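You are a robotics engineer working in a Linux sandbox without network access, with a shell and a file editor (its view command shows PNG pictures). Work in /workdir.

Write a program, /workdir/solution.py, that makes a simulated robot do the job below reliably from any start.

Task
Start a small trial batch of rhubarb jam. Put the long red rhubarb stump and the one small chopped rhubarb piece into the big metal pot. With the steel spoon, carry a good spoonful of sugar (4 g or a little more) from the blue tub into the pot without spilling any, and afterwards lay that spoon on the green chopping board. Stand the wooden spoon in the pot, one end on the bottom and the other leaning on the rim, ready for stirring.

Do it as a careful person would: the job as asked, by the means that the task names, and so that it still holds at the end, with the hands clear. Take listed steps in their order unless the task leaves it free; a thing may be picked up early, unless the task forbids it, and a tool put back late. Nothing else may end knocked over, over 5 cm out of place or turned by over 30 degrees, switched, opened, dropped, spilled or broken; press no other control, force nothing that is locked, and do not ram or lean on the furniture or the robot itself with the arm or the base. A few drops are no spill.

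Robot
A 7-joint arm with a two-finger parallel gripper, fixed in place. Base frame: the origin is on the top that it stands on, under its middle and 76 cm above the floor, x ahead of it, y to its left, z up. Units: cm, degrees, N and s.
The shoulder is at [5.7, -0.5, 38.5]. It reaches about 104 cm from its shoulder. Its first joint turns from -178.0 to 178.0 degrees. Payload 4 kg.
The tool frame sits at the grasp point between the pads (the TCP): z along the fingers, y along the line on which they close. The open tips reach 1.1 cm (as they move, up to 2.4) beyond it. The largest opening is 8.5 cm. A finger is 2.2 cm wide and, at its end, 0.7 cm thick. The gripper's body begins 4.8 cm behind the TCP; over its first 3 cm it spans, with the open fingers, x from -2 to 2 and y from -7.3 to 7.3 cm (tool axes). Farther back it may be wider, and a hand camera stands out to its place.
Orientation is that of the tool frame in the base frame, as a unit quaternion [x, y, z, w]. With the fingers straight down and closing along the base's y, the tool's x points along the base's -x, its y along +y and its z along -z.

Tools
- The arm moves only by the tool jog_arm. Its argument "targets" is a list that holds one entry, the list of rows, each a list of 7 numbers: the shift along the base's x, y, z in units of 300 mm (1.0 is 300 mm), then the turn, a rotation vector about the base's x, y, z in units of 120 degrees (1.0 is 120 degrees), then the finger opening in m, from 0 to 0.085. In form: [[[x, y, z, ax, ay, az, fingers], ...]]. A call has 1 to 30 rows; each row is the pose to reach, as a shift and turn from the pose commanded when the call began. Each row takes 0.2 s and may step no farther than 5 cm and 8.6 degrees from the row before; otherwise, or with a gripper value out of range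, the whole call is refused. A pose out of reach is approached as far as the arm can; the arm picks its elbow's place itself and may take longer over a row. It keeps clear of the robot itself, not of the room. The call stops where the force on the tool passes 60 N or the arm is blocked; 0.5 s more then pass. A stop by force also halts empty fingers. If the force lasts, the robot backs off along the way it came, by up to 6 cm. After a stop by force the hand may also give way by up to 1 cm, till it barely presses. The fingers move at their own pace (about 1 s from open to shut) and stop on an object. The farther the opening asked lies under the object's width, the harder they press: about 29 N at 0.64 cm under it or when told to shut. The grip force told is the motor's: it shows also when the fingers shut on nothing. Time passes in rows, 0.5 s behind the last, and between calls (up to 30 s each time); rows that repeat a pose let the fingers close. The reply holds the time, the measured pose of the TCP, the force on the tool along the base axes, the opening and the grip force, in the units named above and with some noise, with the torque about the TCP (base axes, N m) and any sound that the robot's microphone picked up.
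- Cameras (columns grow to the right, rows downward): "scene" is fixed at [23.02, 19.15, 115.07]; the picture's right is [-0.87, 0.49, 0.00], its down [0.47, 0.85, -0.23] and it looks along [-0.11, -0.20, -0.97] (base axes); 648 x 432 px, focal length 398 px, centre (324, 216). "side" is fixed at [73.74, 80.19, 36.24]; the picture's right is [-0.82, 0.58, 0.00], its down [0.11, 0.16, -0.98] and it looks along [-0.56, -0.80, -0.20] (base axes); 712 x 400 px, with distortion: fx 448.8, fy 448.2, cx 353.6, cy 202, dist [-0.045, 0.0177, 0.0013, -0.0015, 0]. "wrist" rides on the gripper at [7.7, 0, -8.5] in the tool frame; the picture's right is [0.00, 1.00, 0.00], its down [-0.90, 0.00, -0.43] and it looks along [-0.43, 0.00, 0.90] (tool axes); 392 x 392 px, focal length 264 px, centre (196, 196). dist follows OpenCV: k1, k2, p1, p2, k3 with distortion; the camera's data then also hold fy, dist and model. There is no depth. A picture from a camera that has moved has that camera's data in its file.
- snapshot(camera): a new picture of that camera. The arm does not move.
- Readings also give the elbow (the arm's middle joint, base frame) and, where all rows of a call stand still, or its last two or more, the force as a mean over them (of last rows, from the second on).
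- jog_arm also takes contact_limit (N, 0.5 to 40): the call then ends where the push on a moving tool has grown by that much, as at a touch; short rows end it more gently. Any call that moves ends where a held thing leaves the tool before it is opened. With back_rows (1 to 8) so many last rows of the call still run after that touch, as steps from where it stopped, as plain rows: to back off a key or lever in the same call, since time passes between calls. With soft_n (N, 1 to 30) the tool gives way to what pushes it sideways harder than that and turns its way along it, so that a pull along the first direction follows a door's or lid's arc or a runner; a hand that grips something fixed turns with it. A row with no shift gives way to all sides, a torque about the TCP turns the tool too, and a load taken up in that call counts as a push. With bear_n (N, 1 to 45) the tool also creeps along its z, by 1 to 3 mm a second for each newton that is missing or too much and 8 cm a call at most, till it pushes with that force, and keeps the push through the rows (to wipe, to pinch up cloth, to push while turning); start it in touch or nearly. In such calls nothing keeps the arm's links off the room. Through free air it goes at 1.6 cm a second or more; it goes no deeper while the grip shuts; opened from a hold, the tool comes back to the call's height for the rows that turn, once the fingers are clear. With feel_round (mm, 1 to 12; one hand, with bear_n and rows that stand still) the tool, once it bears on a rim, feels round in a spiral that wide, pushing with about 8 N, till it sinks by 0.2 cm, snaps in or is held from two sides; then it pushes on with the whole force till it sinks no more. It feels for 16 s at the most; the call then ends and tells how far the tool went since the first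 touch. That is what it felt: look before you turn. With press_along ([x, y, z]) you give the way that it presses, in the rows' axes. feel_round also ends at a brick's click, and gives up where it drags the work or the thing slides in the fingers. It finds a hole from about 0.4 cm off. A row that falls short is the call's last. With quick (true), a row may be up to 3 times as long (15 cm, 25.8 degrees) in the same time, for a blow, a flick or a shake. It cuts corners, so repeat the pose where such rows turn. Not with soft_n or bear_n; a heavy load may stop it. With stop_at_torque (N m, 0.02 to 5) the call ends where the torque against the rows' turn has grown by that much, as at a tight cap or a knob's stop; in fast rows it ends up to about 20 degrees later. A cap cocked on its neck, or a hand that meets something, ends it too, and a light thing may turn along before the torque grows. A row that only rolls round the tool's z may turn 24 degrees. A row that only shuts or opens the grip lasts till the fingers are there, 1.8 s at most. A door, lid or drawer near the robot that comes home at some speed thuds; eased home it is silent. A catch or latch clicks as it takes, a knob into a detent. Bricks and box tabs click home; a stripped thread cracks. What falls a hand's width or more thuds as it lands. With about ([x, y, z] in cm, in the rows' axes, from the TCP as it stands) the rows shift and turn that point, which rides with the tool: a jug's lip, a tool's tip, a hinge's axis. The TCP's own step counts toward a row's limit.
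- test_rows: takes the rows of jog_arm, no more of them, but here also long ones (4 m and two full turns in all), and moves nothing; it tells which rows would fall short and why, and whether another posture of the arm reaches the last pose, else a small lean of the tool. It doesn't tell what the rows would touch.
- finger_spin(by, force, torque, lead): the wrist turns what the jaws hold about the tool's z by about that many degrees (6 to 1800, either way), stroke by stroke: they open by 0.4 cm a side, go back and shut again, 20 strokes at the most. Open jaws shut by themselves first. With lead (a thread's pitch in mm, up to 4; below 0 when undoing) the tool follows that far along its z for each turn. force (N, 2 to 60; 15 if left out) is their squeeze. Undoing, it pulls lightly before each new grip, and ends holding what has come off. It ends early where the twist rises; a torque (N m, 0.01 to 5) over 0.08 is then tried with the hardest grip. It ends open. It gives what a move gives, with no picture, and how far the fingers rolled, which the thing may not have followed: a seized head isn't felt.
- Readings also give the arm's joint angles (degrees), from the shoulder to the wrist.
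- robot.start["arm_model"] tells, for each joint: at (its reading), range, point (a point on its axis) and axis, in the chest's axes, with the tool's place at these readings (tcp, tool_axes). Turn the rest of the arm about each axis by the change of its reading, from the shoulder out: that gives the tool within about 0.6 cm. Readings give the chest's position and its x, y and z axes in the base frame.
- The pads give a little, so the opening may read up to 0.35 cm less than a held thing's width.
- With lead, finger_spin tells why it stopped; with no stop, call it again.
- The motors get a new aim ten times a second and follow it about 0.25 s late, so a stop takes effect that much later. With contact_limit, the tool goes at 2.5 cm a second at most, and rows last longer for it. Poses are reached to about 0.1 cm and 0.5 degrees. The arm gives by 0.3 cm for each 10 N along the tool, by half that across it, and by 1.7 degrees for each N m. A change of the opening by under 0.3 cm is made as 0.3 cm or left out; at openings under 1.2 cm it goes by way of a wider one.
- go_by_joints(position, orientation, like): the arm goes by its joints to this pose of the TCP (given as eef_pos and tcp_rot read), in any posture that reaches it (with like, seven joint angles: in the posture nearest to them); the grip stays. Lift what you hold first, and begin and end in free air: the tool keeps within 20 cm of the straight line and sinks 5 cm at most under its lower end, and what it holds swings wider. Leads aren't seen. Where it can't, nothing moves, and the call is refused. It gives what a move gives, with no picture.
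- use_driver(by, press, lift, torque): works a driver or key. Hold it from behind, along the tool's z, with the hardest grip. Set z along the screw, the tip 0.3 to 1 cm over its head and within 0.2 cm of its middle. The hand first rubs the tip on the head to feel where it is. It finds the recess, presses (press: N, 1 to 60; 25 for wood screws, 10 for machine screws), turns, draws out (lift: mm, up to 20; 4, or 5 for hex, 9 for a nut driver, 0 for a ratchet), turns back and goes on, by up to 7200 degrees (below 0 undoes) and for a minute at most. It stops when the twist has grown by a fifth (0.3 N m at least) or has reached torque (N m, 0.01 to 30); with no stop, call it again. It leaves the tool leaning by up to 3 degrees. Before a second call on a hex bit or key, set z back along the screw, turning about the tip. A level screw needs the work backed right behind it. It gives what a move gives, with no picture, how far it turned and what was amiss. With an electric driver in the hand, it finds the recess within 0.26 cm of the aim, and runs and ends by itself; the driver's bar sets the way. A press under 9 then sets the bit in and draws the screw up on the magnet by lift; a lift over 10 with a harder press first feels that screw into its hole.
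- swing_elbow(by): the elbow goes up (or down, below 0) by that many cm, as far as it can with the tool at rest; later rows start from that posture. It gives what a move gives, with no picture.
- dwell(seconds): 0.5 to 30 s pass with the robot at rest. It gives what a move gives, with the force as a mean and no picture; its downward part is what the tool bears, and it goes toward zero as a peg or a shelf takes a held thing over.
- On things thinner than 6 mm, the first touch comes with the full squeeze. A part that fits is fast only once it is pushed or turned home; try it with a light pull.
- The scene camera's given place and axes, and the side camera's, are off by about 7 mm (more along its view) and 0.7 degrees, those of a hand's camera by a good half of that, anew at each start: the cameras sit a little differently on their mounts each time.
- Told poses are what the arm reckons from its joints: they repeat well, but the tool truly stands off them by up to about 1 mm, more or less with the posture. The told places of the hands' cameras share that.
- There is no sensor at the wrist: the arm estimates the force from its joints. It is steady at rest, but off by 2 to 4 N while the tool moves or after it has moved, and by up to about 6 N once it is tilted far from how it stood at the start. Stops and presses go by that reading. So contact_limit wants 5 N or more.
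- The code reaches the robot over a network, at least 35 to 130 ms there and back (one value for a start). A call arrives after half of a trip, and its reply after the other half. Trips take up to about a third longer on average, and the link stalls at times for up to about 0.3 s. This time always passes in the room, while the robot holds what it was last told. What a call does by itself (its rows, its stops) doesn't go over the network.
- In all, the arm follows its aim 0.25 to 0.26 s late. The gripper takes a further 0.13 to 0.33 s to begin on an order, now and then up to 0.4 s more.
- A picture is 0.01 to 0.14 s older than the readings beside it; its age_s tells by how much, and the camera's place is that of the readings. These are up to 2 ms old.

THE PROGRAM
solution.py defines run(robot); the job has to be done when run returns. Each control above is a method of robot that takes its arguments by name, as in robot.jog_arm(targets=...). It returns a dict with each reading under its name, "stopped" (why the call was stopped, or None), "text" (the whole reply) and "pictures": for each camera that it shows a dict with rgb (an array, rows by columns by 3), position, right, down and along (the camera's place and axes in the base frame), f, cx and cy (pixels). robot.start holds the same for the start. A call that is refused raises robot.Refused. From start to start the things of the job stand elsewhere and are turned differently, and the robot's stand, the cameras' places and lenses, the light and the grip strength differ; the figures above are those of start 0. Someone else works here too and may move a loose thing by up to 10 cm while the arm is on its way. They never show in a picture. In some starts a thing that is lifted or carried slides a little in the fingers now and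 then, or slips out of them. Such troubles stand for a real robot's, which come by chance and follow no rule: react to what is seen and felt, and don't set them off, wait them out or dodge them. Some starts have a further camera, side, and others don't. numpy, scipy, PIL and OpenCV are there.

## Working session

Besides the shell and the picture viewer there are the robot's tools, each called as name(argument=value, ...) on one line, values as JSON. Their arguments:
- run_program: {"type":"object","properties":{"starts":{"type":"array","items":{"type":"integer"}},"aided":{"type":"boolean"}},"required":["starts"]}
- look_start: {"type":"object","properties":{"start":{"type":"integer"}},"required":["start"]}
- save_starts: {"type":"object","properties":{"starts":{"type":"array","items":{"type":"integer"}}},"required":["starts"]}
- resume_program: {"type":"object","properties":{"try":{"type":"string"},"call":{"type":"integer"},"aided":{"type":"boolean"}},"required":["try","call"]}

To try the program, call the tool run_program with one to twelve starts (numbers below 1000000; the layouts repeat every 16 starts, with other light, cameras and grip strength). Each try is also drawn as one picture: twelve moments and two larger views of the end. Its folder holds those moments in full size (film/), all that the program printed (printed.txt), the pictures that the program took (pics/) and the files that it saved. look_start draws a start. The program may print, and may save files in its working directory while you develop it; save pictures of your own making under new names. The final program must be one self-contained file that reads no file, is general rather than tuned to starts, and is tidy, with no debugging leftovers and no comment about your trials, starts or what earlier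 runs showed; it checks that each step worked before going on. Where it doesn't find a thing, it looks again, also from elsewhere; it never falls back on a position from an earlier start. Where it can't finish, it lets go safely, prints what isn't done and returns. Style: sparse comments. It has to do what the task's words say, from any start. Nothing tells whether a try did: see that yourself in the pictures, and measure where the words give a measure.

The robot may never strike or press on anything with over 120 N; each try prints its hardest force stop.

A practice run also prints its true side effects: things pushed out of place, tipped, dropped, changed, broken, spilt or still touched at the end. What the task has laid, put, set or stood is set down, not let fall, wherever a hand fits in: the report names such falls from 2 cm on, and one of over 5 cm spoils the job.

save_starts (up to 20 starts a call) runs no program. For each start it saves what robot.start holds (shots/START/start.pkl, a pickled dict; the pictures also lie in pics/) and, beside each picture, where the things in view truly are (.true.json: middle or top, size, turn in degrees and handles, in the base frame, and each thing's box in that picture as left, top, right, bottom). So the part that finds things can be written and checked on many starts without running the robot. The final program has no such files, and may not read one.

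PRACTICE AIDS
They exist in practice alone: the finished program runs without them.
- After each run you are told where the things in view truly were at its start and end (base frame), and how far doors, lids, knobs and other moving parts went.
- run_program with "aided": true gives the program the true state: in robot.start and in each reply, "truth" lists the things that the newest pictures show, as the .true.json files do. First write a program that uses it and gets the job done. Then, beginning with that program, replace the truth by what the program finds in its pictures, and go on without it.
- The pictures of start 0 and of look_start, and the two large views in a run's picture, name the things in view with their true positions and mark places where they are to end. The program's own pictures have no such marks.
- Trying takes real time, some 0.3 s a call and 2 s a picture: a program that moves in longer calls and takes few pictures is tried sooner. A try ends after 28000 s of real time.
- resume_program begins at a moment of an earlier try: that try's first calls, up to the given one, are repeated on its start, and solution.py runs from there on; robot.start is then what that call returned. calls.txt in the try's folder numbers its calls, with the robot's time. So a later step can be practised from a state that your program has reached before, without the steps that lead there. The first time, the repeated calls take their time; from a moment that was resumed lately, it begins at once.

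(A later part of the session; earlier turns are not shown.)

View /workdir/runs/056_start3017/film.png

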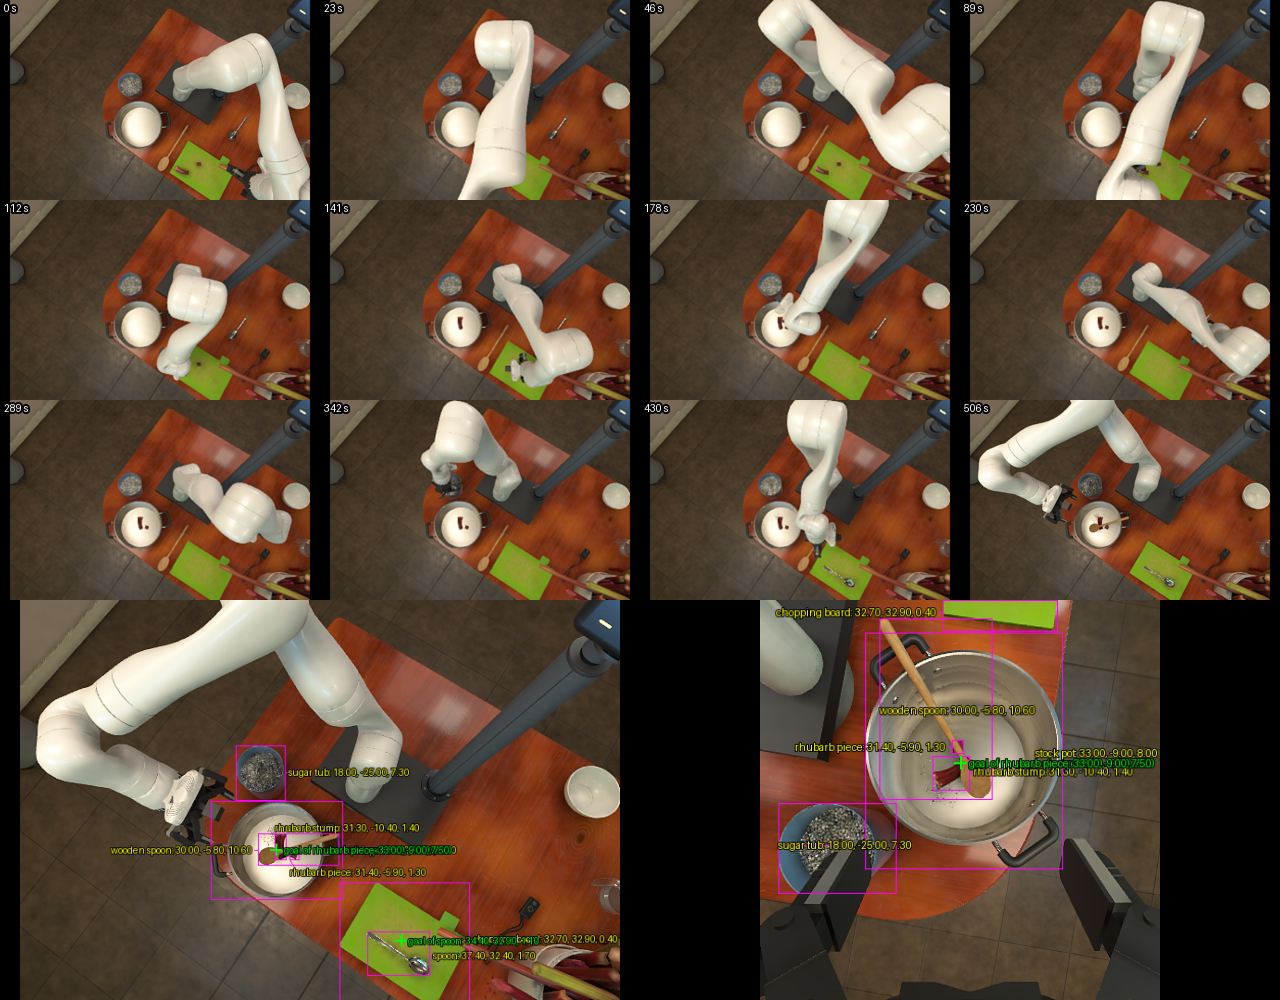

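```bash
cd /workdir; cat src/e_cook.py
```

```text
def grip(s, lean, flipped=False, clearance=0.0):
    """The hand in a lying thing's frame, its fingertips at s and that far above the support."""
    z = clearance + 1.1 * abs(np.sin(np.radians(lean)))
    return hand_at(s, 0, z, 180 * flipped, lean) @ shift(0, 0, -FINGER_REACH)


def way_down(hand):
    back = hand @ shift(0, 0, -14)
    return [raised(back, hand[2, 3] + TRAVEL_Z + 0.5 - back[2, 3]), hand @ shift(0, 0, -5), hand]


def head_of(hold):
    """The wooden spoon as a flat load, without the end of the handle that is to touch the rim."""
    s, side = box(np.linspace(-5, 14, 14), (-1, 0, 1)).T
    width, height = section(WOOD, s)
    radius = width.clip(0, 1)
    return np.column_stack([apply(np.linalg.inv(hold), np.column_stack([s, side * (width - radius), height])), radius])


def apart(A, B):
    return norm(A[:3, 3] - B[:3, 3]), abs(wrap(yaw_of(A) - yaw_of(B)))


def smooth(path, rows):
    marks = np.cumsum([0, *rows])
    return np.column_stack([np.interp(np.arange(marks[-1] + 1), marks, c) for c in np.transpose(path)])


def eased(A, B):
    """Poses from A to B that start and stop gently."""
    fine = between(A, B, 0.05, 0.15)[0]
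    share = (1 - np.cos(np.linspace(0, np.pi, len(fine) // 20 + 4)[1:])) / 2
    return fine[np.round(share * (len(fine) - 1)).astype(int)]


class Worker:
    """Looking, travelling, taking up and setting down."""

    def __init__(self, robot):
        self.room = Room()
        self.things = self.room.things
        self.arm = Arm(robot, self.room)
        self.planner = Planner(self.arm.kin, self.room)
        self.eyes = Eyes(robot, self.arm, self.room)
        self.origin, self.set_in_place = None, set()

    def rank(self, options, gap=None, load=None, **how):
        load = self.arm.load if load is None else load
        return self.planner.rank(options, gap or self.arm.gap, self.arm.q, load, **how)

    def go(self, options, limit=np.inf, **how):
        """Travel to the first pose of the best workable option; gives its poses and its note."""
        barred, floor = [], TRAVEL_Z if self.room.clutter else SURVEY_Z
        for cost, keys, note, q in self.rank(options, **how):
            if cost > limit or len(barred) > 7:
                break
            if any(abs(q - other).max() < 30 for other in barred):
                continue
            route = self.arm.held and self.planner.short_route(self.arm.q, q, self.arm.gap, self.arm.load)
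            if not route:
                self.rise()
                route = self.planner.route(self.arm.q, q, self.arm.gap, self.arm.load, floor)
            if route:
                self.arm.travel(route)
                return keys, note
            barred.append(q)
        raise NoWay("no clear way for the arm")

    def rise(self, height=TRAVEL_Z + 1):
        """Take the hand, and what it holds, up clear of everything."""
        here = self.arm.pose
        lift = height - self.planner.hand_clearance(here, self.arm.gap, self.arm.load, None)[1]
        if lift < 0.5:
            return
        ways = [(0, 0, 0)] + [(*(far * heading(a)), far / 5) for far in (4, 9) for a in range(0, 360, 45)]
        options = []
        for (x, y, cost), first in itertools.product(ways, (min(2.5, lift), min(7, lift))):
            options.append((cost, [raised(here, first), shift(x, y, first) @ here, shift(x, y, lift) @ here], None))
        ranked = self.rank(options, stay=True)
        self.arm.jog(ranked[0][1] if ranked else [raised(here, lift)], step=2)

    def view_from(self, point, height, baseline=0.0):
        """Take pictures of a point from that height: one, or three beside each other for depth."""
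        options = []
        for yaw, tilt, extra in itertools.product(range(0, 360, 20), (0, 10, 20), (0, 6)):
            T = hand_at(0, 0, height + extra, yaw, tilt + 17)
            eye = (T @ self.eyes.mount)[:3, 3]
            T[:2, 3] = point[:2] - eye[:2] - (eye[2] - point[2]) * np.tan(np.radians(tilt)) * heading(yaw)
            keys = [T @ shift(0, -baseline, 0), T, T @ shift(0.9 * baseline, 0, 0.43 * baseline)]
            options.append((abs(tilt - 10) / 12 + extra / 4, keys, None))
        keys, _ = self.go(options)
        views = [self.eyes.shoot()]
        for key in keys[1:] if baseline else []:
            self.arm.jog([key])
            views.append(self.eyes.shoot())
        return views

    def tour(self, centre, radius, bearings, height=SURVEY_Z + 8, baseline=0.0):
        """Views of places on a circle, leaving out those that the arm can't get to."""
        for bearing in bearings:
            with contextlib.suppress(NoWay):
                yield self.view_from(np.append(centre + radius * heading(bearing), 0), height, baseline)

    def survey(self):
        here = self.arm.pose
        out = here[:2, 3] - BASE_AXIS
        if here[2, 3] < SURVEY_Z and not self.room.clutter:
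            top = shift(*out * (46 / norm(out) - 1), SURVEY_Z + 4 - here[2, 3]) @ here
            lean = Rot.from_rotvec([out[1], -out[0], 0] / norm(out) * 12, degrees=True)
            top[:3, :3] = lean.as_matrix() @ top[:3, :3]
            self.arm.jog([raised(here, (top[2, 3] - here[2, 3]) / 2), top], step=4)
        stops, groups = [(62, -30), (62, 15), (62, 55), (62, 90), (38, 80), (38, 30), (38, -25)], []
        for radius, bearing in stops * 3:
            if (radius, bearing) in stops:
                for views in self.tour(BASE_AXIS, radius, [bearing], baseline=5):
                    groups.append(views)
                    stops.remove((radius, bearing))
        if len(stops) > (self.planner.whim > 0):
            raise Setback("part of the table could not be looked over")
        views = sum(groups, [])
        self.eyes.calibrate(views)
        for name in (POT, TUB, BOARD, WOOD, STEEL):
            if not self.eyes.find(name, views):
                self.search(name)
        self.eyes.map_table(groups)

    def spot(self, name, views, near=None, reach=85):
        """Find a thing in the views; a doubtful match has to be borne out from close by."""
        if self.eyes.find(name, views, near, reach):
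            return True
        place, value = self.eyes.hunch
        if value > 0.28 and self.room.clutter:
            with contextlib.suppress(NoWay):
                return self.eyes.find(name, views + self.view_from(place[:3, 3], 28, 5), place, 5)
        return False

    def search(self, name):
        """Look for a thing where it was last (rhubarb at first on the board), in the pot, then all over the table."""
        self.room.lose(name)
        last = self.room.lost.get(name, self.things.get(BOARD))
        self.rise()
        if last is not None and self.room.clutter:
            pot = self.things.get(POT, last)
            for about, radius, bearings, height in ((last, 0, [0], 30), (last, 0, [0], 45), (pot, 0, [0], 30),
                                                    (last, 20, range(0, 360, 60), 36), (pot, 5, (0, 120, 240), 26)):
                for views in self.tour(about[:2, 3], radius, bearings, height):
                    if self.spot(name, views, about, 25 + radius):
                        return
        for radius, bearings in ((45, (80, 30, -20, -70)), (65, (-30, 15, 60)), (40, (105, 140, 175, -110))):
            for views in self.tour(BASE_AXIS, radius, bearings):
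                if self.spot(name, views):
                    return
        raise Missing(f"the {name} is nowhere to be seen")

    def need(self, *names):
        for name in names:
            if name not in self.things:
                self.search(name)

    def recheck(self, name):
        """Look at a thing from here; gives how it stands off from what was thought, or None if that is much."""
        before, views = self.things[name], [self.eyes.shoot()]
        if not self.eyes.find(name, views, before, 13):
            if self.arm.grams:
                raise Setback(f"the {name} is not in sight")
            self.search(name)
            return None
        after = self.things[name]
        far, turn = apart(before, after)
        if far > 1.2 or turn > (50 if name == PIECE else 8):
            return None
        return after @ np.linalg.inv(before)

    def approach(self, name, options, **how):
        """Go to where the best option begins and make sure that the thing is still where it was."""
        self.need(name)
        for _ in range(5):
            keys, note = self.go(list(options(self.things[name])), **how)
            correction = self.recheck(name)
            if correction is not None:
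                return correction @ keys, note
        raise Setback(f"the {name} does not stay put")

    def take(self, name, grips, limit=np.inf, grasp=None):
        opening, least, most = grasp or GRASPS[name]
        self.arm.fingers(OPEN)
        keys, _ = self.approach(name, lambda T: [(cost, way_down(T @ g), None) for cost, g in grips],
                                gap=opening, ignore=name, limit=limit)
        self.arm.jog([keys[1]], gap=max(opening, 5.5))
        correction = self.recheck(name)
        if correction is None:
            raise Setback(f"the {name} has been moved")
        _, above, hand = correction @ keys
        if name == STEEL:  # pinched across its corners, the flat handle would roll over
            local = np.linalg.inv(self.things[name]) @ [above, hand]
            self.things[name], roll = self.eyes.spoon_roll()
            above, hand = raised(self.things[name], abs(roll) / 75) @ spin(0, -roll / 3) @ local
        self.arm.jog([above], gap=opening)
        if self.arm.jog([hand], step=0.5, touch=7):
            short = norm(self.arm.pose[:3, 3] - hand[:3, 3])
            self.arm.jog([raised(self.arm.pose, 0.3)])
            if short > 0.7:
                self.room.lose(name)
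                raise Setback(f"the fingers met something on the way to the {name}")
        self.arm.fingers(0)
        if not least < self.arm.gap < most:
            self.arm.fingers(opening)
            self.room.lose(name)
            raise Setback(f"the fingers missed the {name}")
        self.origin = self.things.pop(name)
        self.set_in_place.discard(name)
        self.room.left_spots[name].append(self.origin[:2, 3])
        askew = wrap(4 * (yaw_of(self.origin) - yaw_of(self.arm.pose @ spin(2, 90)))) / 4
        in_hand = np.linalg.inv(self.arm.pose) @ self.origin @ spin(2, -askew)
        in_hand[1, 3] = 0
        self.arm.held, self.arm.in_hand, self.arm.as_taken = name, in_hand, in_hand
        self.rise(CARRY_Z + 0.5)

    def drag_free(self, name, grips):
        """Press on the far edge of a thing that is hemmed in, and draw it to where one of the grips has room."""
        presses = box([0] if name == PIECE else (0, -2, 2), (0, 20, -20, 40, -40), (20, 30, 42), (0, 1), (1.7, 1.3, 1))

        def moves(T):
            for way, far in itertools.product(range(0, 360, 20), (3, 5, 7, 10)):
                move = np.append(far * heading(way), 0)
                balls = np.vstack([balls_of(name, shift(share * move) @ T) for share in (0.3, 0.65, 1)])
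                under = self.eyes.support(name, balls[:, :2])
                level = (under <= T[2, 3] + 0.1) & ((under > 0) | (self.eyes.bareness(balls[:, :2]) > -1))
                keys = np.array([way_down(shift(move) @ T @ g) for _, g in grips])
                room = self.planner.hand_clearance(keys, GRASPS[name][0], None, name)[0].min(1).max()
                if room > 1.2 and level.all() and (self.room.to_all(balls[:, :3], name) > 0.8).all():
                    yield far / 4 + 2 * max(0, 2.5 - room), way, shift(move)

        def options(T):
            best = sorted(moves(T), key=lambda m: m[0])[:6]
            for (cost, way, move), (s, askew, lean, flipped, ahead) in itertools.product(best, presses):
                spot = placed(*(T @ shift(s, 0, 0))[:3, 3], way + 180 + askew)
                press, end = (spot @ grip(ahead, k * lean * (1 - 2 * flipped), flipped, 1.2) for k in (1, 0.5))
                keys = [way_down(press)[0], raised(press, TRAVEL_Z), raised(press, 2.5), press, move @ end]
                yield cost + abs(s) / 2 + (abs(askew) + lean) / 30 - 3 * ahead, keys, move

        (_, *down, press, end), move = self.approach(name, options, gap=0.1, ignore=name)
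        self.arm.fingers(0)
        self.arm.jog(down)
        self.arm.jog([raised(press, -0.8)], step=0.4, touch=6)
        here = self.arm.pose
        stroke = between(here, raised(end, here[2, 3] - press[2, 3]), 0.5, 1.2)[0]
        self.arm.send([*[here] * 6, *stroke], bear_n=8, press_along=[0, 0, -1])
        self.things[name] = move @ self.things[name]
        self.arm.jog([raised(self.arm.pose, 2.5)])
        self.rise()

    def hand_for(self, pose):
        return pose @ np.linalg.inv(self.arm.in_hand)

    def reuse(self, name, place):
        """A cost for putting a thing back on a spot where it fell or was taken up."""
        return sum(3 * max(0, 6.5 - norm(place[:2, 3] - spot)) for spot in self.room.left_spots[name])

    def set_down(self, keys):
        """Bring the held thing along the poses to rest at the last, and let go."""
        name = self.arm.held
        self.arm.jog(keys[:-1])
        if self.arm.jog(keys[-1:], step=0.5, turn=1.5, touch=6):
            if norm(self.arm.pose[:3, 3] - keys[-1][:3, 3]) > 2.2:
                self.arm.jog(keys[-2::-1])
                raise Setback(f"the {name} met something on its way down")
        self.things[name] = self.arm.pose @ self.arm.in_hand
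        self.set_in_place.add(name)
        self.arm.held, self.arm.grams = None, 0
        self.arm.fingers(self.arm.released)

    def lay(self, places):
        """Lay the held thing at the best of (cost, pose)."""
        keys, _ = self.go([(cost, [self.hand_for(raised(T, 0.05)) @ shift(0, 0, -back) for back in (10, 4, 0)], None)
                           for cost, T in places], gap=self.arm.released)
        self.set_down(keys)
        self.arm.jog(keys[-2::-1])
        self.rise()

    def handy_places(self, name, around, wanted):
        """Bare places, with their costs, from which a spoon can be taken in the wanted grip."""
        places = self.eyes.bare_places(name, around)
        options = [(apart(T, around)[0] / 15, way_down(T @ wanted), k) for k, T in enumerate(places)]
        ranked = self.planner.rank(options, GRASPS[name][0], self.arm.q, ignore=name)
        return [(cost, places[k]) for k, cost in {k: cost for cost, _, k, _ in ranked[::-1]}.items()]

    def spoon_grip(self, name, s, lean, flipped):
        stands = abs(self.things[name][2, 0]) > 0.3
        return grip(s, lean, flipped, -0.7 if stands else 0.15 if name == STEEL else 0.05)

    def take_to_lay(self, name, places):
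        """Take a spoon in a grip that can lay it at one of the places."""
        grips, spots = [], (-1, 1, -3, -5.5) if name == STEEL else (-1, 2, 5, -4, -8)
        for lean, flipped in itertools.product((-45, -30, -15, 0, 15, 30, 45), (0, 1)):
            hold = grip(-1, lean, flipped, 0.15)
< truncated lines 299-314 >
...not test(name):
            raise Setback(f"the {name} is not {where}")

    def let_go(self):
        """Put back whatever is still held."""
        if self.arm.held:
            places = [self.origin, *self.eyes.bare_places(self.arm.held, self.origin)]
            self.lay([(apart(T, self.origin) @ np.array([0.2, 0.02]), T) for T in places])

    def attempt(self, step, *arguments):
        """Try a step several times; when a trouble comes back, choose other ways and look over the table anew."""
        troubles, repeats = [], 0
        for _ in range(12):
            try:
                self.planner.whim = min(repeats, 3)
                self.rise()
                afresh = repeats == 3 and not self.arm.grams
                if afresh:
                    self.let_go()
                if not self.arm.held:
                    self.arm.fingers(OPEN)
                if afresh:
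                    self.survey()
                step(*arguments)
                return True
            except Setback as trouble:
                print(f"setback: {trouble}")
                repeats = troubles.count(str(trouble)) + isinstance(trouble, NoWay)
                troubles.append(str(trouble))
                if repeats and isinstance(trouble, Missing):
                    break
        return False


class Cook(Worker):
    def __init__(self, robot):
        super().__init__(robot)
        self.sugar_level, self.sugar_spot, self.poured = None, np.zeros(2), 0

    def take_rhubarb(self, name):
        """Take it by its sides; if it is hemmed in, take the stump by its ends or draw the thing free first."""
        sides, spots = ((0, 90, 180, 270), [0]) if name == PIECE else ((0, 180), (0, -2.5, 2.5))
        grips = [(abs(lean) / 8 + abs(skew) / 6 + 2 * abs(s), shift(s, 0, 0) @ spin(2, side + skew) @ grip(0, lean))
                 for side, s, lean, skew in box(sides, spots, (0, 10, -10, 20, -20, 30), (0, 15, -15, 28, -28))]
        with contextlib.suppress(NoWay):
            return self.take(name, grips)
        if name == STUMP:
            ends = [(abs(lean) / 8 + 3 * abs(s), shift(s, 0, 0) @ spin(2, side) @ grip(0, lean, 0, -0.6))
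                    for side, s, lean in box((90, 270), (0, -0.3, 0.3), (0, 10, -10, 20, -20, 30))]
            with contextlib.suppress(NoWay):
                return self.take(name, ends, grasp=BY_THE_ENDS)
        self.drag_free(name, grips)
        self.take(name, grips)

    def add_rhubarb(self, name):
        if self.arm.held != name:
            self.need(POT, *(RHUBARB if name == STUMP else [name]))
            if self.room.in_pot(name) and name in self.set_in_place:
                return
            try:
                self.take_rhubarb(name)
            except NoWay:
                if not self.room.in_pot(name) or self.planner.whim < 3:
                    raise
                return print(f"the {name} fell into the pot and can't be reached to be set down properly")

        def options(pot):
            outward = pot[:2, 3] - BASE_AXIS
            spare = pot[:2, 3] + 6.5 * outward / norm(outward)
            x, y, yaw = box(np.arange(-7.5, 8, 1.5), np.arange(-7.5, 8, 1.5), np.arange(0, 360, 20)).T
            for place in poses_of(pot[0, 3] + x, pot[1, 3] + y, POT_FLOOR + 0.05, yaw)[np.hypot(x, y) < 8.2]:
                crowding, hand = max(0, 11 - norm(place[:2, 3] - spare)) / 2, self.hand_for(place)
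                yield crowding + self.reuse(name, place), [raised(hand, dz) for dz in (30, 18, 3, 0)], None

        keys, _ = self.approach(POT, options, gap=self.arm.released)
        self.set_down(keys)
        self.arm.jog(keys[-2::-1])
        self.confirm(name, self.room.in_pot, "in the pot")

    def ready_to_scoop(self):
        """Tells whether the steel spoon is held slantwise from behind and still lies well in the fingers."""
        if self.arm.held != STEEL or self.arm.as_taken[0, 0] < 0 or self.arm.as_taken[2, 0] < 0.5:
            return False
        self.eyes.check_hold()
        hand = np.linalg.inv(self.arm.in_hand) @ shift(0, 0, FINGER_REACH)
        lean, roll = np.degrees(np.arcsin([hand[0, 2], hand[2, 1]]))
        return 24 < lean < 56 and abs(roll) < 12 and -5 < hand[0, 3] < 1.5

    def fetch_spoon(self):
        """Take the steel spoon slantwise from behind, after laying it handier if that can't be done."""
        scooping = [(abs(lean - 40) / 8 + abs(s + 1.3), grip(s, lean, 0, 0.15))
                    for s in (-1.3, -2) for lean in (40, 35, 45)]
        if not self.arm.held:
            with contextlib.suppress(NoWay):
                return self.take(STEEL, scooping, limit=5)
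            self.take_to_lay(STEEL, self.handy_places(STEEL, self.things[STEEL], scooping[0][1]))
        self.lay(self.handy_places(STEEL, self.origin, scooping[0][1]))
        self.take(STEEL, scooping)

    def spoon_path(self, origin, bearing, path):
        """Hand poses for the steel spoon's tip at (ahead, height, pitch) from a place."""
        return [self.hand_for(placed(*(origin + u * heading(bearing)), z, bearing, pitch) @ shift(-STEEL_TIP))
                for u, z, pitch in path]

    def dig(self, high, exit_pitch=EXIT_PITCH, deeper=0.0):
        z = self.sugar_level - deeper
        steeper = max(0, 5 * (9.5 - z))
        level = (2.5, 19.5 + 1.5 * high, 0)
        return np.array([level, (2, 18 + high, 22), (1, 17 + high / 2, 45), (-1.2, z + 1.5, 62 + steeper / 2),
                         (-0.3, z - 1.2, 58 + steeper), (2.1, z - 2.1, 50 + steeper),
                         (3.3, z - 1.8, exit_pitch + steeper), (3.3, z + 2.5, exit_pitch),
                         (3.1, 13.7 + high / 4, 30), (2.8, 16 + high, 14), level])

    def settle(self, bearing, stroke):
        """Jiggle the spoon over the tub, so that no loose grain is left to fall on the way."""
        self.arm.send([shift(*stroke * k * heading(bearing + side), 0) @ self.arm.pose
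                       for side in (0, 90) for k in (-1, 1, -1, 1, -1, 1, 0)])

    def pour_point(self, vessel):
        middle = self.things[vessel][:2, 3]
        toward = self.things[STUMP][:2, 3] - middle if vessel == POT and self.room.in_pot(STUMP) else np.zeros(2)
        return middle + toward * 2 / max(norm(toward), 2)

    def ways_to_pour(self, vessel, bearing, before):
        for turn in range(-90, 91, 15):
            pouring = self.spoon_path(self.pour_point(vessel), bearing + turn, POURS[vessel])
            yield abs(turn) / 70, before + pouring, bearing + turn

    def scoop(self):
        def options(tub):
            for bearing, high in itertools.product(range(0, 360, 15), (0, 8)):
                keys = self.spoon_path(tub[:2, 3], bearing, [(0, 25 + high, 0), *self.dig(high)])
                for cost, whole, _ in list(self.ways_to_pour(POT, bearing, keys))[::3]:
                    yield cost + high / 4, whole, (bearing, high)

        _, (bearing, high) = self.approach(TUB, options, ignore=TUB)
        exit_pitch, deeper, tub = EXIT_PITCH + 1.5 * self.poured, 0.0, self.things[TUB][:2, 3]
        for _ in range(4):
            if not self.ready_to_scoop():
                raise Setback("the steel spoon has slid in the fingers")
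            way = self.dig(high, exit_pitch, deeper)
            keys = [self.arm.pose, *self.spoon_path(tub, bearing, way)]
            if not self.rank(list(self.ways_to_pour(POT, bearing, keys)), stay=True, ignore=TUB):
                raise NoWay("no clear way to scoop")
            poses = self.spoon_path(tub, bearing, smooth(way, (5, 5, 6, 4, 5, 5, 10, 4, 5, 6)))
            self.arm.jog(poses[:1])
            self.arm.grams = 0.1
            self.arm.jog(poses[1:], turn=7)
            self.settle(bearing, 0.6 if high else 1.0)
            self.arm.jog(eased(self.arm.pose, raised(self.arm.pose, 5.5 - high / 2)))
            self.arm.grams = self.eyes.sugar_on_spoon()
            print(f"about {self.arm.grams:.1f} g of sugar on the spoon")
            if self.poured + self.arm.grams < LEAST_SUGAR:
                exit_pitch, deeper = max(EXIT_PITCH, exit_pitch - 1.5), deeper + 0.35
            elif self.poured + self.arm.grams > MOST_SUGAR:
                exit_pitch += 1.5
            else:
                break

    def carry_over(self, vessel):
        """Carry the spoon level to above a vessel; gives its bearing there."""
        for _ in range(4):
            options = self.ways_to_pour(vessel, yaw_of(self.arm.pose @ self.arm.in_hand), [self.arm.pose])
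            ranked = self.rank(list(options), stay=True, ignore=TUB)
            if not ranked:
                raise NoWay("no clear way to pour")
            _, keys, bearing, _ = ranked[0]
            self.arm.jog(eased(self.arm.pose, keys[1]))
            if self.recheck(vessel) is not None:
                return bearing
        raise Setback(f"the {vessel} does not stay put")

    def pour(self, vessel):
        bearing, point = self.carry_over(vessel), self.pour_point(vessel)
        if self.arm.gap < ON_EDGE:
            self.arm.grams = 0
            raise Setback("the steel spoon has rolled over and lost its sugar")
        for _ in range(3):
            self.arm.jog(self.spoon_path(point, bearing, smooth(POURS[vessel], (10, 8, 10, 8))))
            if vessel == POT:
                self.poured, self.sugar_spot = self.poured + self.arm.grams, point - self.things[POT][:2, 3]
            self.arm.grams = 0
            self.arm.send([raised(self.arm.pose, dz) for dz in (1.2, 0, 1.2, 0, 0, 0)])
            self.arm.jog(self.spoon_path(point, bearing, smooth(POURS[vessel][::-1], (5, 5, 4, 5))))
            if self.eyes.sugar_on_spoon() < 2.5:
                break

    def add_sugar(self):
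        self.need(POT, TUB)
        if self.sugar_level is None:
            self.sugar_level = self.eyes.sugar_level(self.view_from(self.things[TUB][:3, 3] + [0, 0, 10], 24, 2.5))
        if not self.arm.grams and self.poured < LEAST_SUGAR:
            for _ in range(3):
                if self.ready_to_scoop():
                    break
                self.fetch_spoon()
            self.scoop()
        if self.arm.grams > 1:
            with contextlib.suppress(NoWay):
                self.pour(POT)
        if self.arm.grams:
            self.pour(TUB)
        if self.poured < LEAST_SUGAR:
            raise Setback("there is not enough sugar in the pot yet")

    def lay_spoon(self):
        def places(board):
            for x, y, yaw in itertools.product((0, -3, 3, -5.5, 5.5), (0, -3, 3), range(0, 360, 15)):
                place = placed(x, y, BOARD_H + 0.05, yaw)
                margin = (BOARD_HALF - abs(balls_of(STEEL, place)[:, :2]).max(0)).min()
                if margin > 2:
                    yield (7 - margin) / 3 + np.hypot(x, y) / 6 + self.reuse(STEEL, board @ place), board @ place

        def options(board):
            return [(cost, way_down(self.hand_for(T)), None) for cost, T in places(board)]

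        self.need(BOARD)
        if self.arm.held != STEEL:
            self.need(STEEL)
            if self.room.on_board(STEEL) and STEEL in self.set_in_place:
                return
            self.take_to_lay(STEEL, list(places(self.things[BOARD])))
        keys, _ = self.approach(BOARD, options, gap=self.arm.released)
        self.set_down(keys)
        self.arm.jog(keys[-2::-1])
        self.confirm(STEEL, self.room.on_board, "on the board")

    def spoon_stands(self):
        """Look at the pot for the wooden spoon; tells whether it stands there head down."""
        self.rise(26)
        self.arm.fingers(OPEN)
        for height in (38, 50):
            pot = self.things[POT]
            views = self.view_from(pot[:3, 3] + [0, 0, 8], height)
            if self.eyes.find(POT, views, pot, 13) and self.eyes.find(WOOD, views, self.things.get(WOOD, pot), 35):
                return self.things[WOOD][2, 0] < -0.4
        self.room.lose(WOOD)
        return False

    def ways_to_stand(self, pot, hold):
        for bearing, out in itertools.product(range(0, 360, 15), (6.5, 5)):
            foot = out * heading(bearing)
            rest = leaning(pot, foot[None], np.array([bearing]))[0] @ shift(WOOD_TIP)
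            keys = [raised(rest, dz) @ spin(1, more) @ shift(-WOOD_TIP) @ hold
                    for dz, more in ((23.5, 10), (3.5, 10), (0.3, 6), (-0.1, 0))]
            level = placed(*pot[:2, 3], 36, bearing) @ shift(-hold[0, 3], 0, 0) @ hold
            cost = (7 - norm(foot - self.sugar_spot)).clip(0) + (6.5 - out) / 3
            yield cost + self.reuse(WOOD, rest @ shift(-WOOD_TIP)), [level, *keys], None

    def take_wooden_spoon(self):
        grips = []
        for s, lean, flipped in itertools.product((-3, 1, -7), (0, 15, -15), (0, 1)):
            hold = self.spoon_grip(WOOD, s, lean, flipped)
            ranked = self.rank(list(self.ways_to_stand(self.things[POT], hold)), 3, head_of(hold), ignore=WOOD)
            grips += [(r[0] + abs(lean) / 15 + abs(s + 3), hold) for r in ranked[:1]]
        self.take(WOOD, grips)

    def fetch_wooden_spoon(self):
        """Take the wooden spoon so that it can be stood, after laying it handier if that can't be done."""
        self.need(WOOD)
        with contextlib.suppress(NoWay):
            return self.take_wooden_spoon()
        self.take_to_lay(WOOD, self.handy_places(WOOD, self.things[WOOD], grip(-3, 15)))
        self.lay(self.handy_places(WOOD, self.origin, grip(-3, 15)))
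        self.take_wooden_spoon()

    def stand_spoon(self):
        self.need(POT)
        if self.arm.held != WOOD:
            stands = (WOOD not in self.things or self.room.in_pot(WOOD)) and self.spoon_stands()
            if stands and WOOD in self.set_in_place:
                return
            try:
                self.fetch_wooden_spoon()
            except NoWay:
                if not stands or self.arm.held or self.planner.whim < 3:
                    raise
                return print("the wooden spoon fell into the pot and can't be reached to be set down properly")
        hold = np.linalg.inv(self.arm.in_hand)
        keys, _ = self.approach(POT, lambda pot: self.ways_to_stand(pot, hold), gap=3, load=head_of(hold))
        self.set_down(keys)
        if not self.spoon_stands():
            raise Setback("the wooden spoon is not seen standing in the pot")


def run(robot):
    cook = Cook(robot)
    steps = [("look over the table", cook.survey),
             ("put the rhubarb stump into the pot", cook.add_rhubarb, STUMP),
             ("put the rhubarb piece into the pot", cook.add_rhubarb, PIECE),
             ("carry a spoonful of sugar into the pot", cook.add_sugar),
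             ("lay the steel spoon on the board", cook.lay_spoon),
             ("stand the wooden spoon in the pot", cook.stand_spoon)]
    for k, (title, *step) in enumerate(steps):
        if not cook.attempt(*step):
            cook.attempt(cook.let_go)
            print("not done:", "; ".join(rest[0] for rest in steps[k:]))
            return
        print("done:", title)
```

```bash
cd /workdir; cat dev/weights.json | head -c 1500; echo; ls dev | grep -i -E "weigh|dump|tip|spill"; for d in runs/04[2-9]* runs/05[01]*; do echo $d $(wc -l < $d/solution.py); done | head -40; for s in 3008 3010; do echo; sed -n '118,150p' runs/056_start$s/calls.txt; done
```

```text
{"038_start75": 3, "038_start108": 8, "038_start71": 5, "038_start73": 4, "038_start67": 4, "038_start81": 5, "038_start82": 3, "038_start83": 4, "038_start85": 7, "038_start86": 4, "038_start87": 7, "038_start88": 7, "046_start117": 8, "046_start118": 6, "046_start119": 5, "046_start120": 8, "046_start121": 6, "046_start122": 6, "046_start124": 7, "046_start125": 8, "046_start126": 8, "046_start127": 6, "046_start128": 4, "046_start132": 5, "047_start133": 5, "047_start134": 5, "047_start135": 7, "047_start136": 5, "047_start137": 5, "047_start138": 6, "047_start139": 5, "047_start140": 5, "047_start141": 7, "047_start142": 5, "047_start143": 7, "047_start148": 4, "048_start149": 4, "048_start150": 3.25, "048_start151": 1.2, "048_start152": 4, "048_start153": 2, "048_start154": 3.25, "048_start156": 4, "048_start157": 2.75, "048_start158": 2.75, "048_start160": 2, "048_start164": 2, "048_start172": 3.25}
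tip.py
weights.json
runs/042_start1211 2
runs/043_start1211 2
runs/044_start1212 2
runs/045_start1210 2
runs/046_start117 1663
runs/046_start118 1663
runs/046_start119 1663
runs/046_start120 1663
runs/046_start121 1663
runs/046_start122 1663
runs/046_start124 1663
runs/046_start125 1663
runs/046_start126 1663
runs/046_start127 1663
runs/046_start128 1663
runs/046_start132 1663
runs/047_start133 1675
runs/047_start134 1675
runs/047_start135 1675
runs/047_start136 1675
runs/047_start137 1675
runs/047_start138 1675
runs/047_start139 1675
runs/047_start140 1675
runs/047_start141 1675
runs/047_start142 1675
runs/047_start143 1675
runs/047_start148 1675
runs/048_start149 1675
runs/048_start150 1675
runs/048_start151 1675
runs/048_start152 1675
runs/048_start153 1675
runs/048_start154 1675
runs/048_start156 1675
runs/048_start157 1675
runs/048_start158 1675
runs/048_start160 1675
runs/048_start164 1675
runs/048_start172 1675

118 238.0 s jog_arm
119 241.5 s jog_arm
120 243.7 s jog_arm
121 244.1 s snapshot
122 249.6 s jog_arm
123 250.0 s snapshot
124 254.4 s jog_arm
125 258.6 s jog_arm
126 260.3 s jog_arm
127 266.9 s jog_arm
128 267.3 s snapshot
129 269.4 s go_by_joints
130 271.6 s go_by_joints
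131 274.0 s go_by_joints
132 274.4 s snapshot
133 277.1 s jog_arm
134 279.7 s jog_arm
135 281.2 s jog_arm
136 283.7 s jog_arm
137 285.7 s jog_arm
138 286.2 s snapshot
139 289.2 s go_by_joints
140 292.0 s go_by_joints
141 292.5 s snapshot
142 294.6 s jog_arm
143 295.1 s snapshot
144 296.7 s jog_arm
145 299.4 s jog_arm
146 301.4 s jog_arm
147 303.5 s jog_arm
148 306.0 s go_by_joints
149 308.1 s go_by_joints
150 309.6 s go_by_joints

118 236.4 s go_by_joints
119 236.9 s snapshot
120 239.2 s jog_arm
121 239.7 s snapshot
122 241.3 s jog_arm
123 244.1 s jog_arm
124 246.1 s jog_arm
125 248.0 s jog_arm
126 248.5 s snapshot
127 253.2 s go_by_joints
128 256.4 s go_by_joints
129 261.6 s go_by_joints
130 266.5 s go_by_joints
131 267.0 s snapshot
132 267.6 s snapshot
133 269.3 s jog_arm
134 275.5 s jog_arm
135 281.5 s jog_arm
136 284.9 s jog_arm
137 287.1 s jog_arm
138 287.6 s snapshot
139 288.6 s snapshot
140 290.3 s jog_arm
141 296.5 s jog_arm
142 302.5 s jog_arm
143 306.1 s jog_arm
144 308.5 s jog_arm
145 308.9 s snapshot
146 315.1 s jog_arm
147 315.6 s snapshot
148 320.0 s jog_arm
149 324.2 s jog_arm
150 326.0 s jog_arm
```

```bash
cd /workdir; cat dev/tip.py; echo ----; cat runs/042_start1211/solution.py; echo ----; cat runs/042_start1211/printed.txt; head -5 runs/042_start1211/calls.txt; tail -8 runs/042_start1211/calls.txt; grep -n "def weigh" -A28 runs/053_start201/solution.py | head -60
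```

```text
TIP=np.array([8.5,0.02,9.04])
----
def run(robot):
    robot.dwell(seconds=0.5)
----
1 1.9 s jog_arm
2 5.5 s go_by_joints
3 9.1 s go_by_joints
4 9.6 s snapshot
5 10.6 s jog_arm
178 368.3 s snapshot
179 370.0 s jog_arm
180 376.2 s jog_arm
181 382.2 s jog_arm
182 385.6 s jog_arm
183 387.8 s jog_arm
184 388.4 s snapshot
185 389.5 s dwell
```

```bash
cd /workdir; cmp solution.py dev/final_055.py && cp runs/042_start1211/solution.py solution.py; cat solution.py
```

```text
def run(robot):
    robot.dwell(seconds=0.5)
```

resume_program(try="056_start3008", call=123)

```text
start 3008: the program ran to its end; ended at 251 s after 1 calls; force stops 0; side effects: spilled 5 ml or g; spilled 5 ml, and the words allow no drop; dessert spoon is still touched; something was spilt; picture: runs/057_start3008/film.png
truly, at the start (base frame, cm): rhubarb stump middle [40.0, 18.3, 1.7], turned -76.0 degrees; stock pot middle [33.0, -14.0, 8.0], turned -45.0 degrees; rhubarb piece middle [32.2, 24.3, 1.6], turned -55.0 degrees; spoon middle [-4.0, 26.6, 0.9], turned -90.0 degrees; sugar tub middle [18.0, -30.0, 7.3], turned -90.0 degrees; chopping board middle [32.6, 27.9, 0.4], turned -89.0 degrees; wooden spoon middle [32.0, 8.0, 0.8], turned 0.0 degrees; pot top [33.0, -14.0, 0.5], turned -45.0 degrees; rhubarb stalk middle [29.8, 53.7, 20.2], turned -89.0 degrees
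truly, at the end (base frame, cm): rhubarb stump middle [31.4, -12.4, 1.4], turned 162.0 degrees; stock pot middle [33.0, -14.0, 8.0], turned -45.0 degrees; rhubarb piece middle [34.5, -10.8, 1.3], turned -112.0 degrees; spoon middle [24.3, -19.5, 26.8], turned 46.0 degrees; sugar tub middle [18.0, -30.0, 7.3], turned -90.0 degrees; chopping board middle [32.7, 27.9, 0.4], turned -88.0 degrees; wooden spoon middle [32.0, 8.0, 0.8], turned 0.0 degrees; pot top [33.0, -14.0, 0.5], turned -45.0 degrees
truly, parts that move: bucket handle turns from 0 (shut) to 251 (open) degrees: -0 at the start, -0 to -0 on the way, -0 at the end
```

```bash
cd /workdir; for p in 3009:139 3010:147 3011:143 3012:119 3013:138 3015:141 3017:174 3019:123 3020:123; do s=${p%:*}; c=${p#*:}; echo $s $(sed -n "$((c-2)),$((c+1))p" runs/056_start$s/calls.txt | tr '\n' '|'); done
```

```text
3009 137 279.8 s snapshot|138 286.5 s jog_arm|139 287.0 s snapshot|140 291.5 s jog_arm|
3010 145 308.9 s snapshot|146 315.1 s jog_arm|147 315.6 s snapshot|148 320.0 s jog_arm|
3011 141 281.8 s snapshot|142 286.9 s jog_arm|143 287.4 s snapshot|144 291.8 s jog_arm|
3012 117 221.7 s snapshot|118 228.2 s jog_arm|119 228.7 s snapshot|120 233.8 s jog_arm|
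3013 136 278.7 s snapshot|137 284.8 s jog_arm|138 285.3 s snapshot|139 289.8 s jog_arm|
3015 139 271.9 s snapshot|140 276.9 s jog_arm|141 277.4 s snapshot|142 281.8 s jog_arm|
3017 172 374.0 s snapshot|173 380.5 s jog_arm|174 380.9 s snapshot|175 385.3 s jog_arm|
3019 121 254.0 s snapshot|122 260.0 s jog_arm|123 260.6 s snapshot|124 265.0 s jog_arm|
3020 121 241.1 s snapshot|122 246.1 s jog_arm|123 246.5 s snapshot|124 251.0 s jog_arm|
```

resume_program(try="056_start3010", call=147)

```text
start 3010: the program ran to its end; ended at 317 s after 1 calls; force stops 0; side effects: spilled 6 ml or g; spilled 6 ml, and the words allow no drop; dessert spoon is still touched; something was spilt; picture: runs/058_start3010/film.png
truly, at the start (base frame, cm): rhubarb stump middle [40.0, 23.3, 1.7], turned -76.0 degrees; stock pot middle [33.0, -9.0, 8.0], turned -45.0 degrees; rhubarb piece middle [32.2, 29.3, 1.6], turned -55.0 degrees; spoon middle [5.0, 32.2, 0.9], turned -132.0 degrees; sugar tub middle [18.0, -25.0, 7.3], turned -90.0 degrees; chopping board middle [32.6, 32.9, 0.4], turned -89.0 degrees; wooden spoon middle [32.0, 13.0, 0.8], turned 0.0 degrees; pot top [33.0, -9.0, 0.5], turned -45.0 degrees
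truly, at the end (base frame, cm): rhubarb stump middle [31.3, -10.4, 1.4], turned -139.0 degrees; stock pot middle [33.0, -9.0, 8.0], turned -45.0 degrees; rhubarb piece middle [31.4, -6.0, 1.3], turned -80.0 degrees; spoon middle [38.3, -4.2, 26.5], turned -135.0 degrees; sugar tub middle [18.0, -25.0, 7.3], turned -90.0 degrees; chopping board middle [32.6, 32.8, 0.4], turned -89.0 degrees; wooden spoon middle [32.0, 13.0, 0.8], turned 0.0 degrees; pot top [33.0, -9.0, 0.5], turned -45.0 degrees
truly, parts that move: shutter button slides from 0 (shut) to 2 (open) mm: -0 at the start, -0 to -0 on the way, -0 at the end
```

```bash
cd /workdir; cp dev/final_055.py solution.py; md5sum solution.py runs/056_start3020/solution.py; grep -n -E "open\(|pickle|truth|imwrite|imread|np\.(load|save)" solution.py; grep -c "#" solution.py; grep -n "#" solution.py
```

```text
c41acb1c972b94f9ac895ebb5edff5f9  solution.py
c41acb1c972b94f9ac895ebb5edff5f9  runs/056_start3020/solution.py
9
23:# Outlines of the things as they lie: place along the length, half width, height of that edge.
44:# The fingers' opening on the way to a thing, and the least and most that they may read once they hold it.
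47:ON_EDGE = 0.5  # below this opening the steel spoon has rolled over in the fingers
48:# The steel spoon's tip as it is emptied into a vessel: ahead, height, pitch.
668:# Colours as the logarithms of red and of blue over green, and how far they may stray.
722:            if self.name == PIECE:  # a block's outline runs along its far top edges and its near bottom edges
743:        time.sleep(0.4)  # the arm comes to rest
960:            self.roll = best[4].clip(-35, 35)  # a spoon on its edge is laid down half righted, and then falls flat
1172:        if name == STEEL:  # pinched across its corners, the flat handle would roll over
```

View /workdir/runs/056_start3019/film.png

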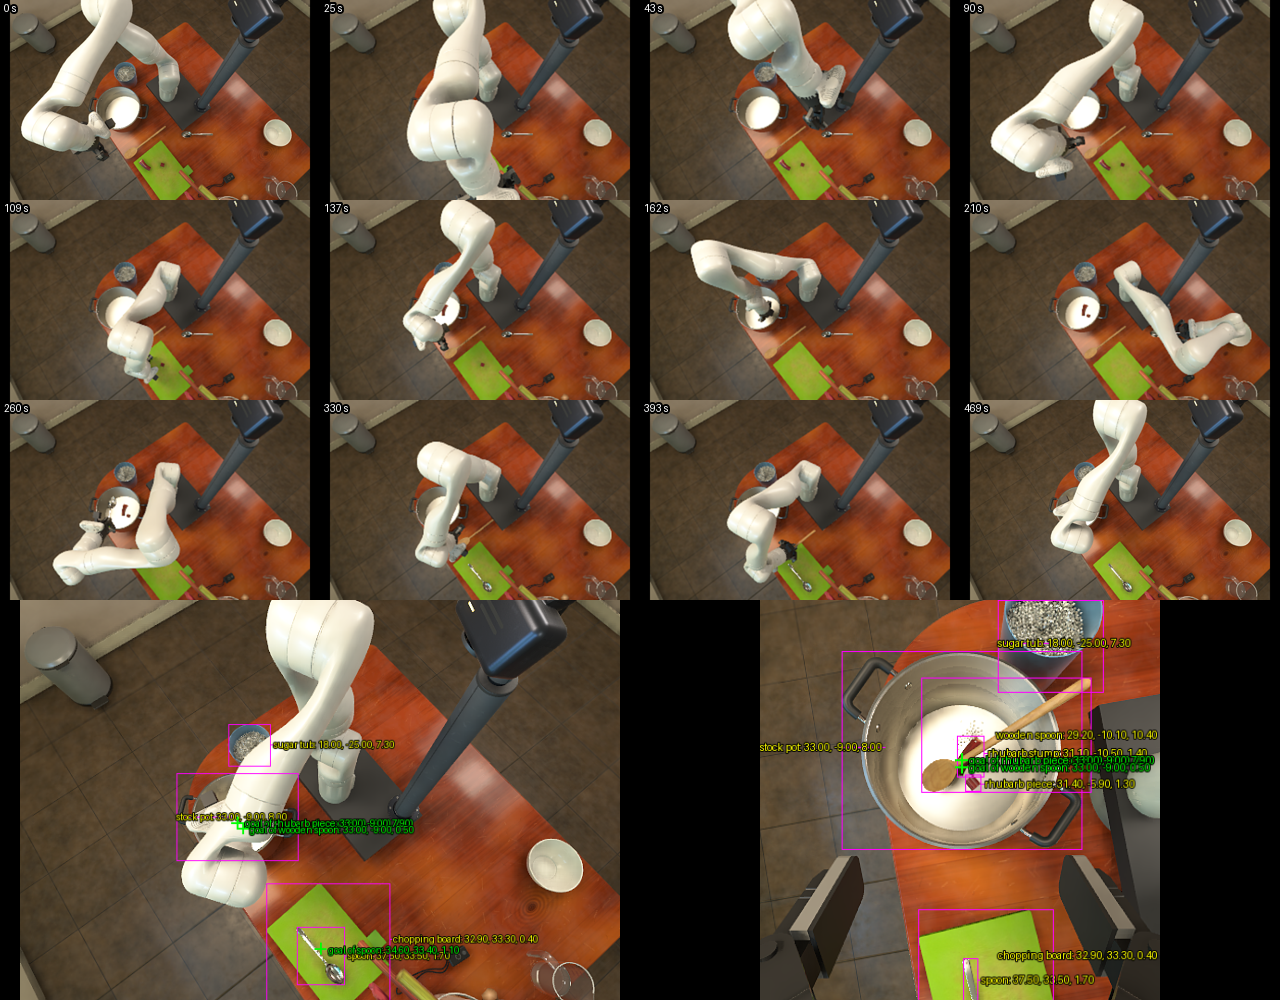

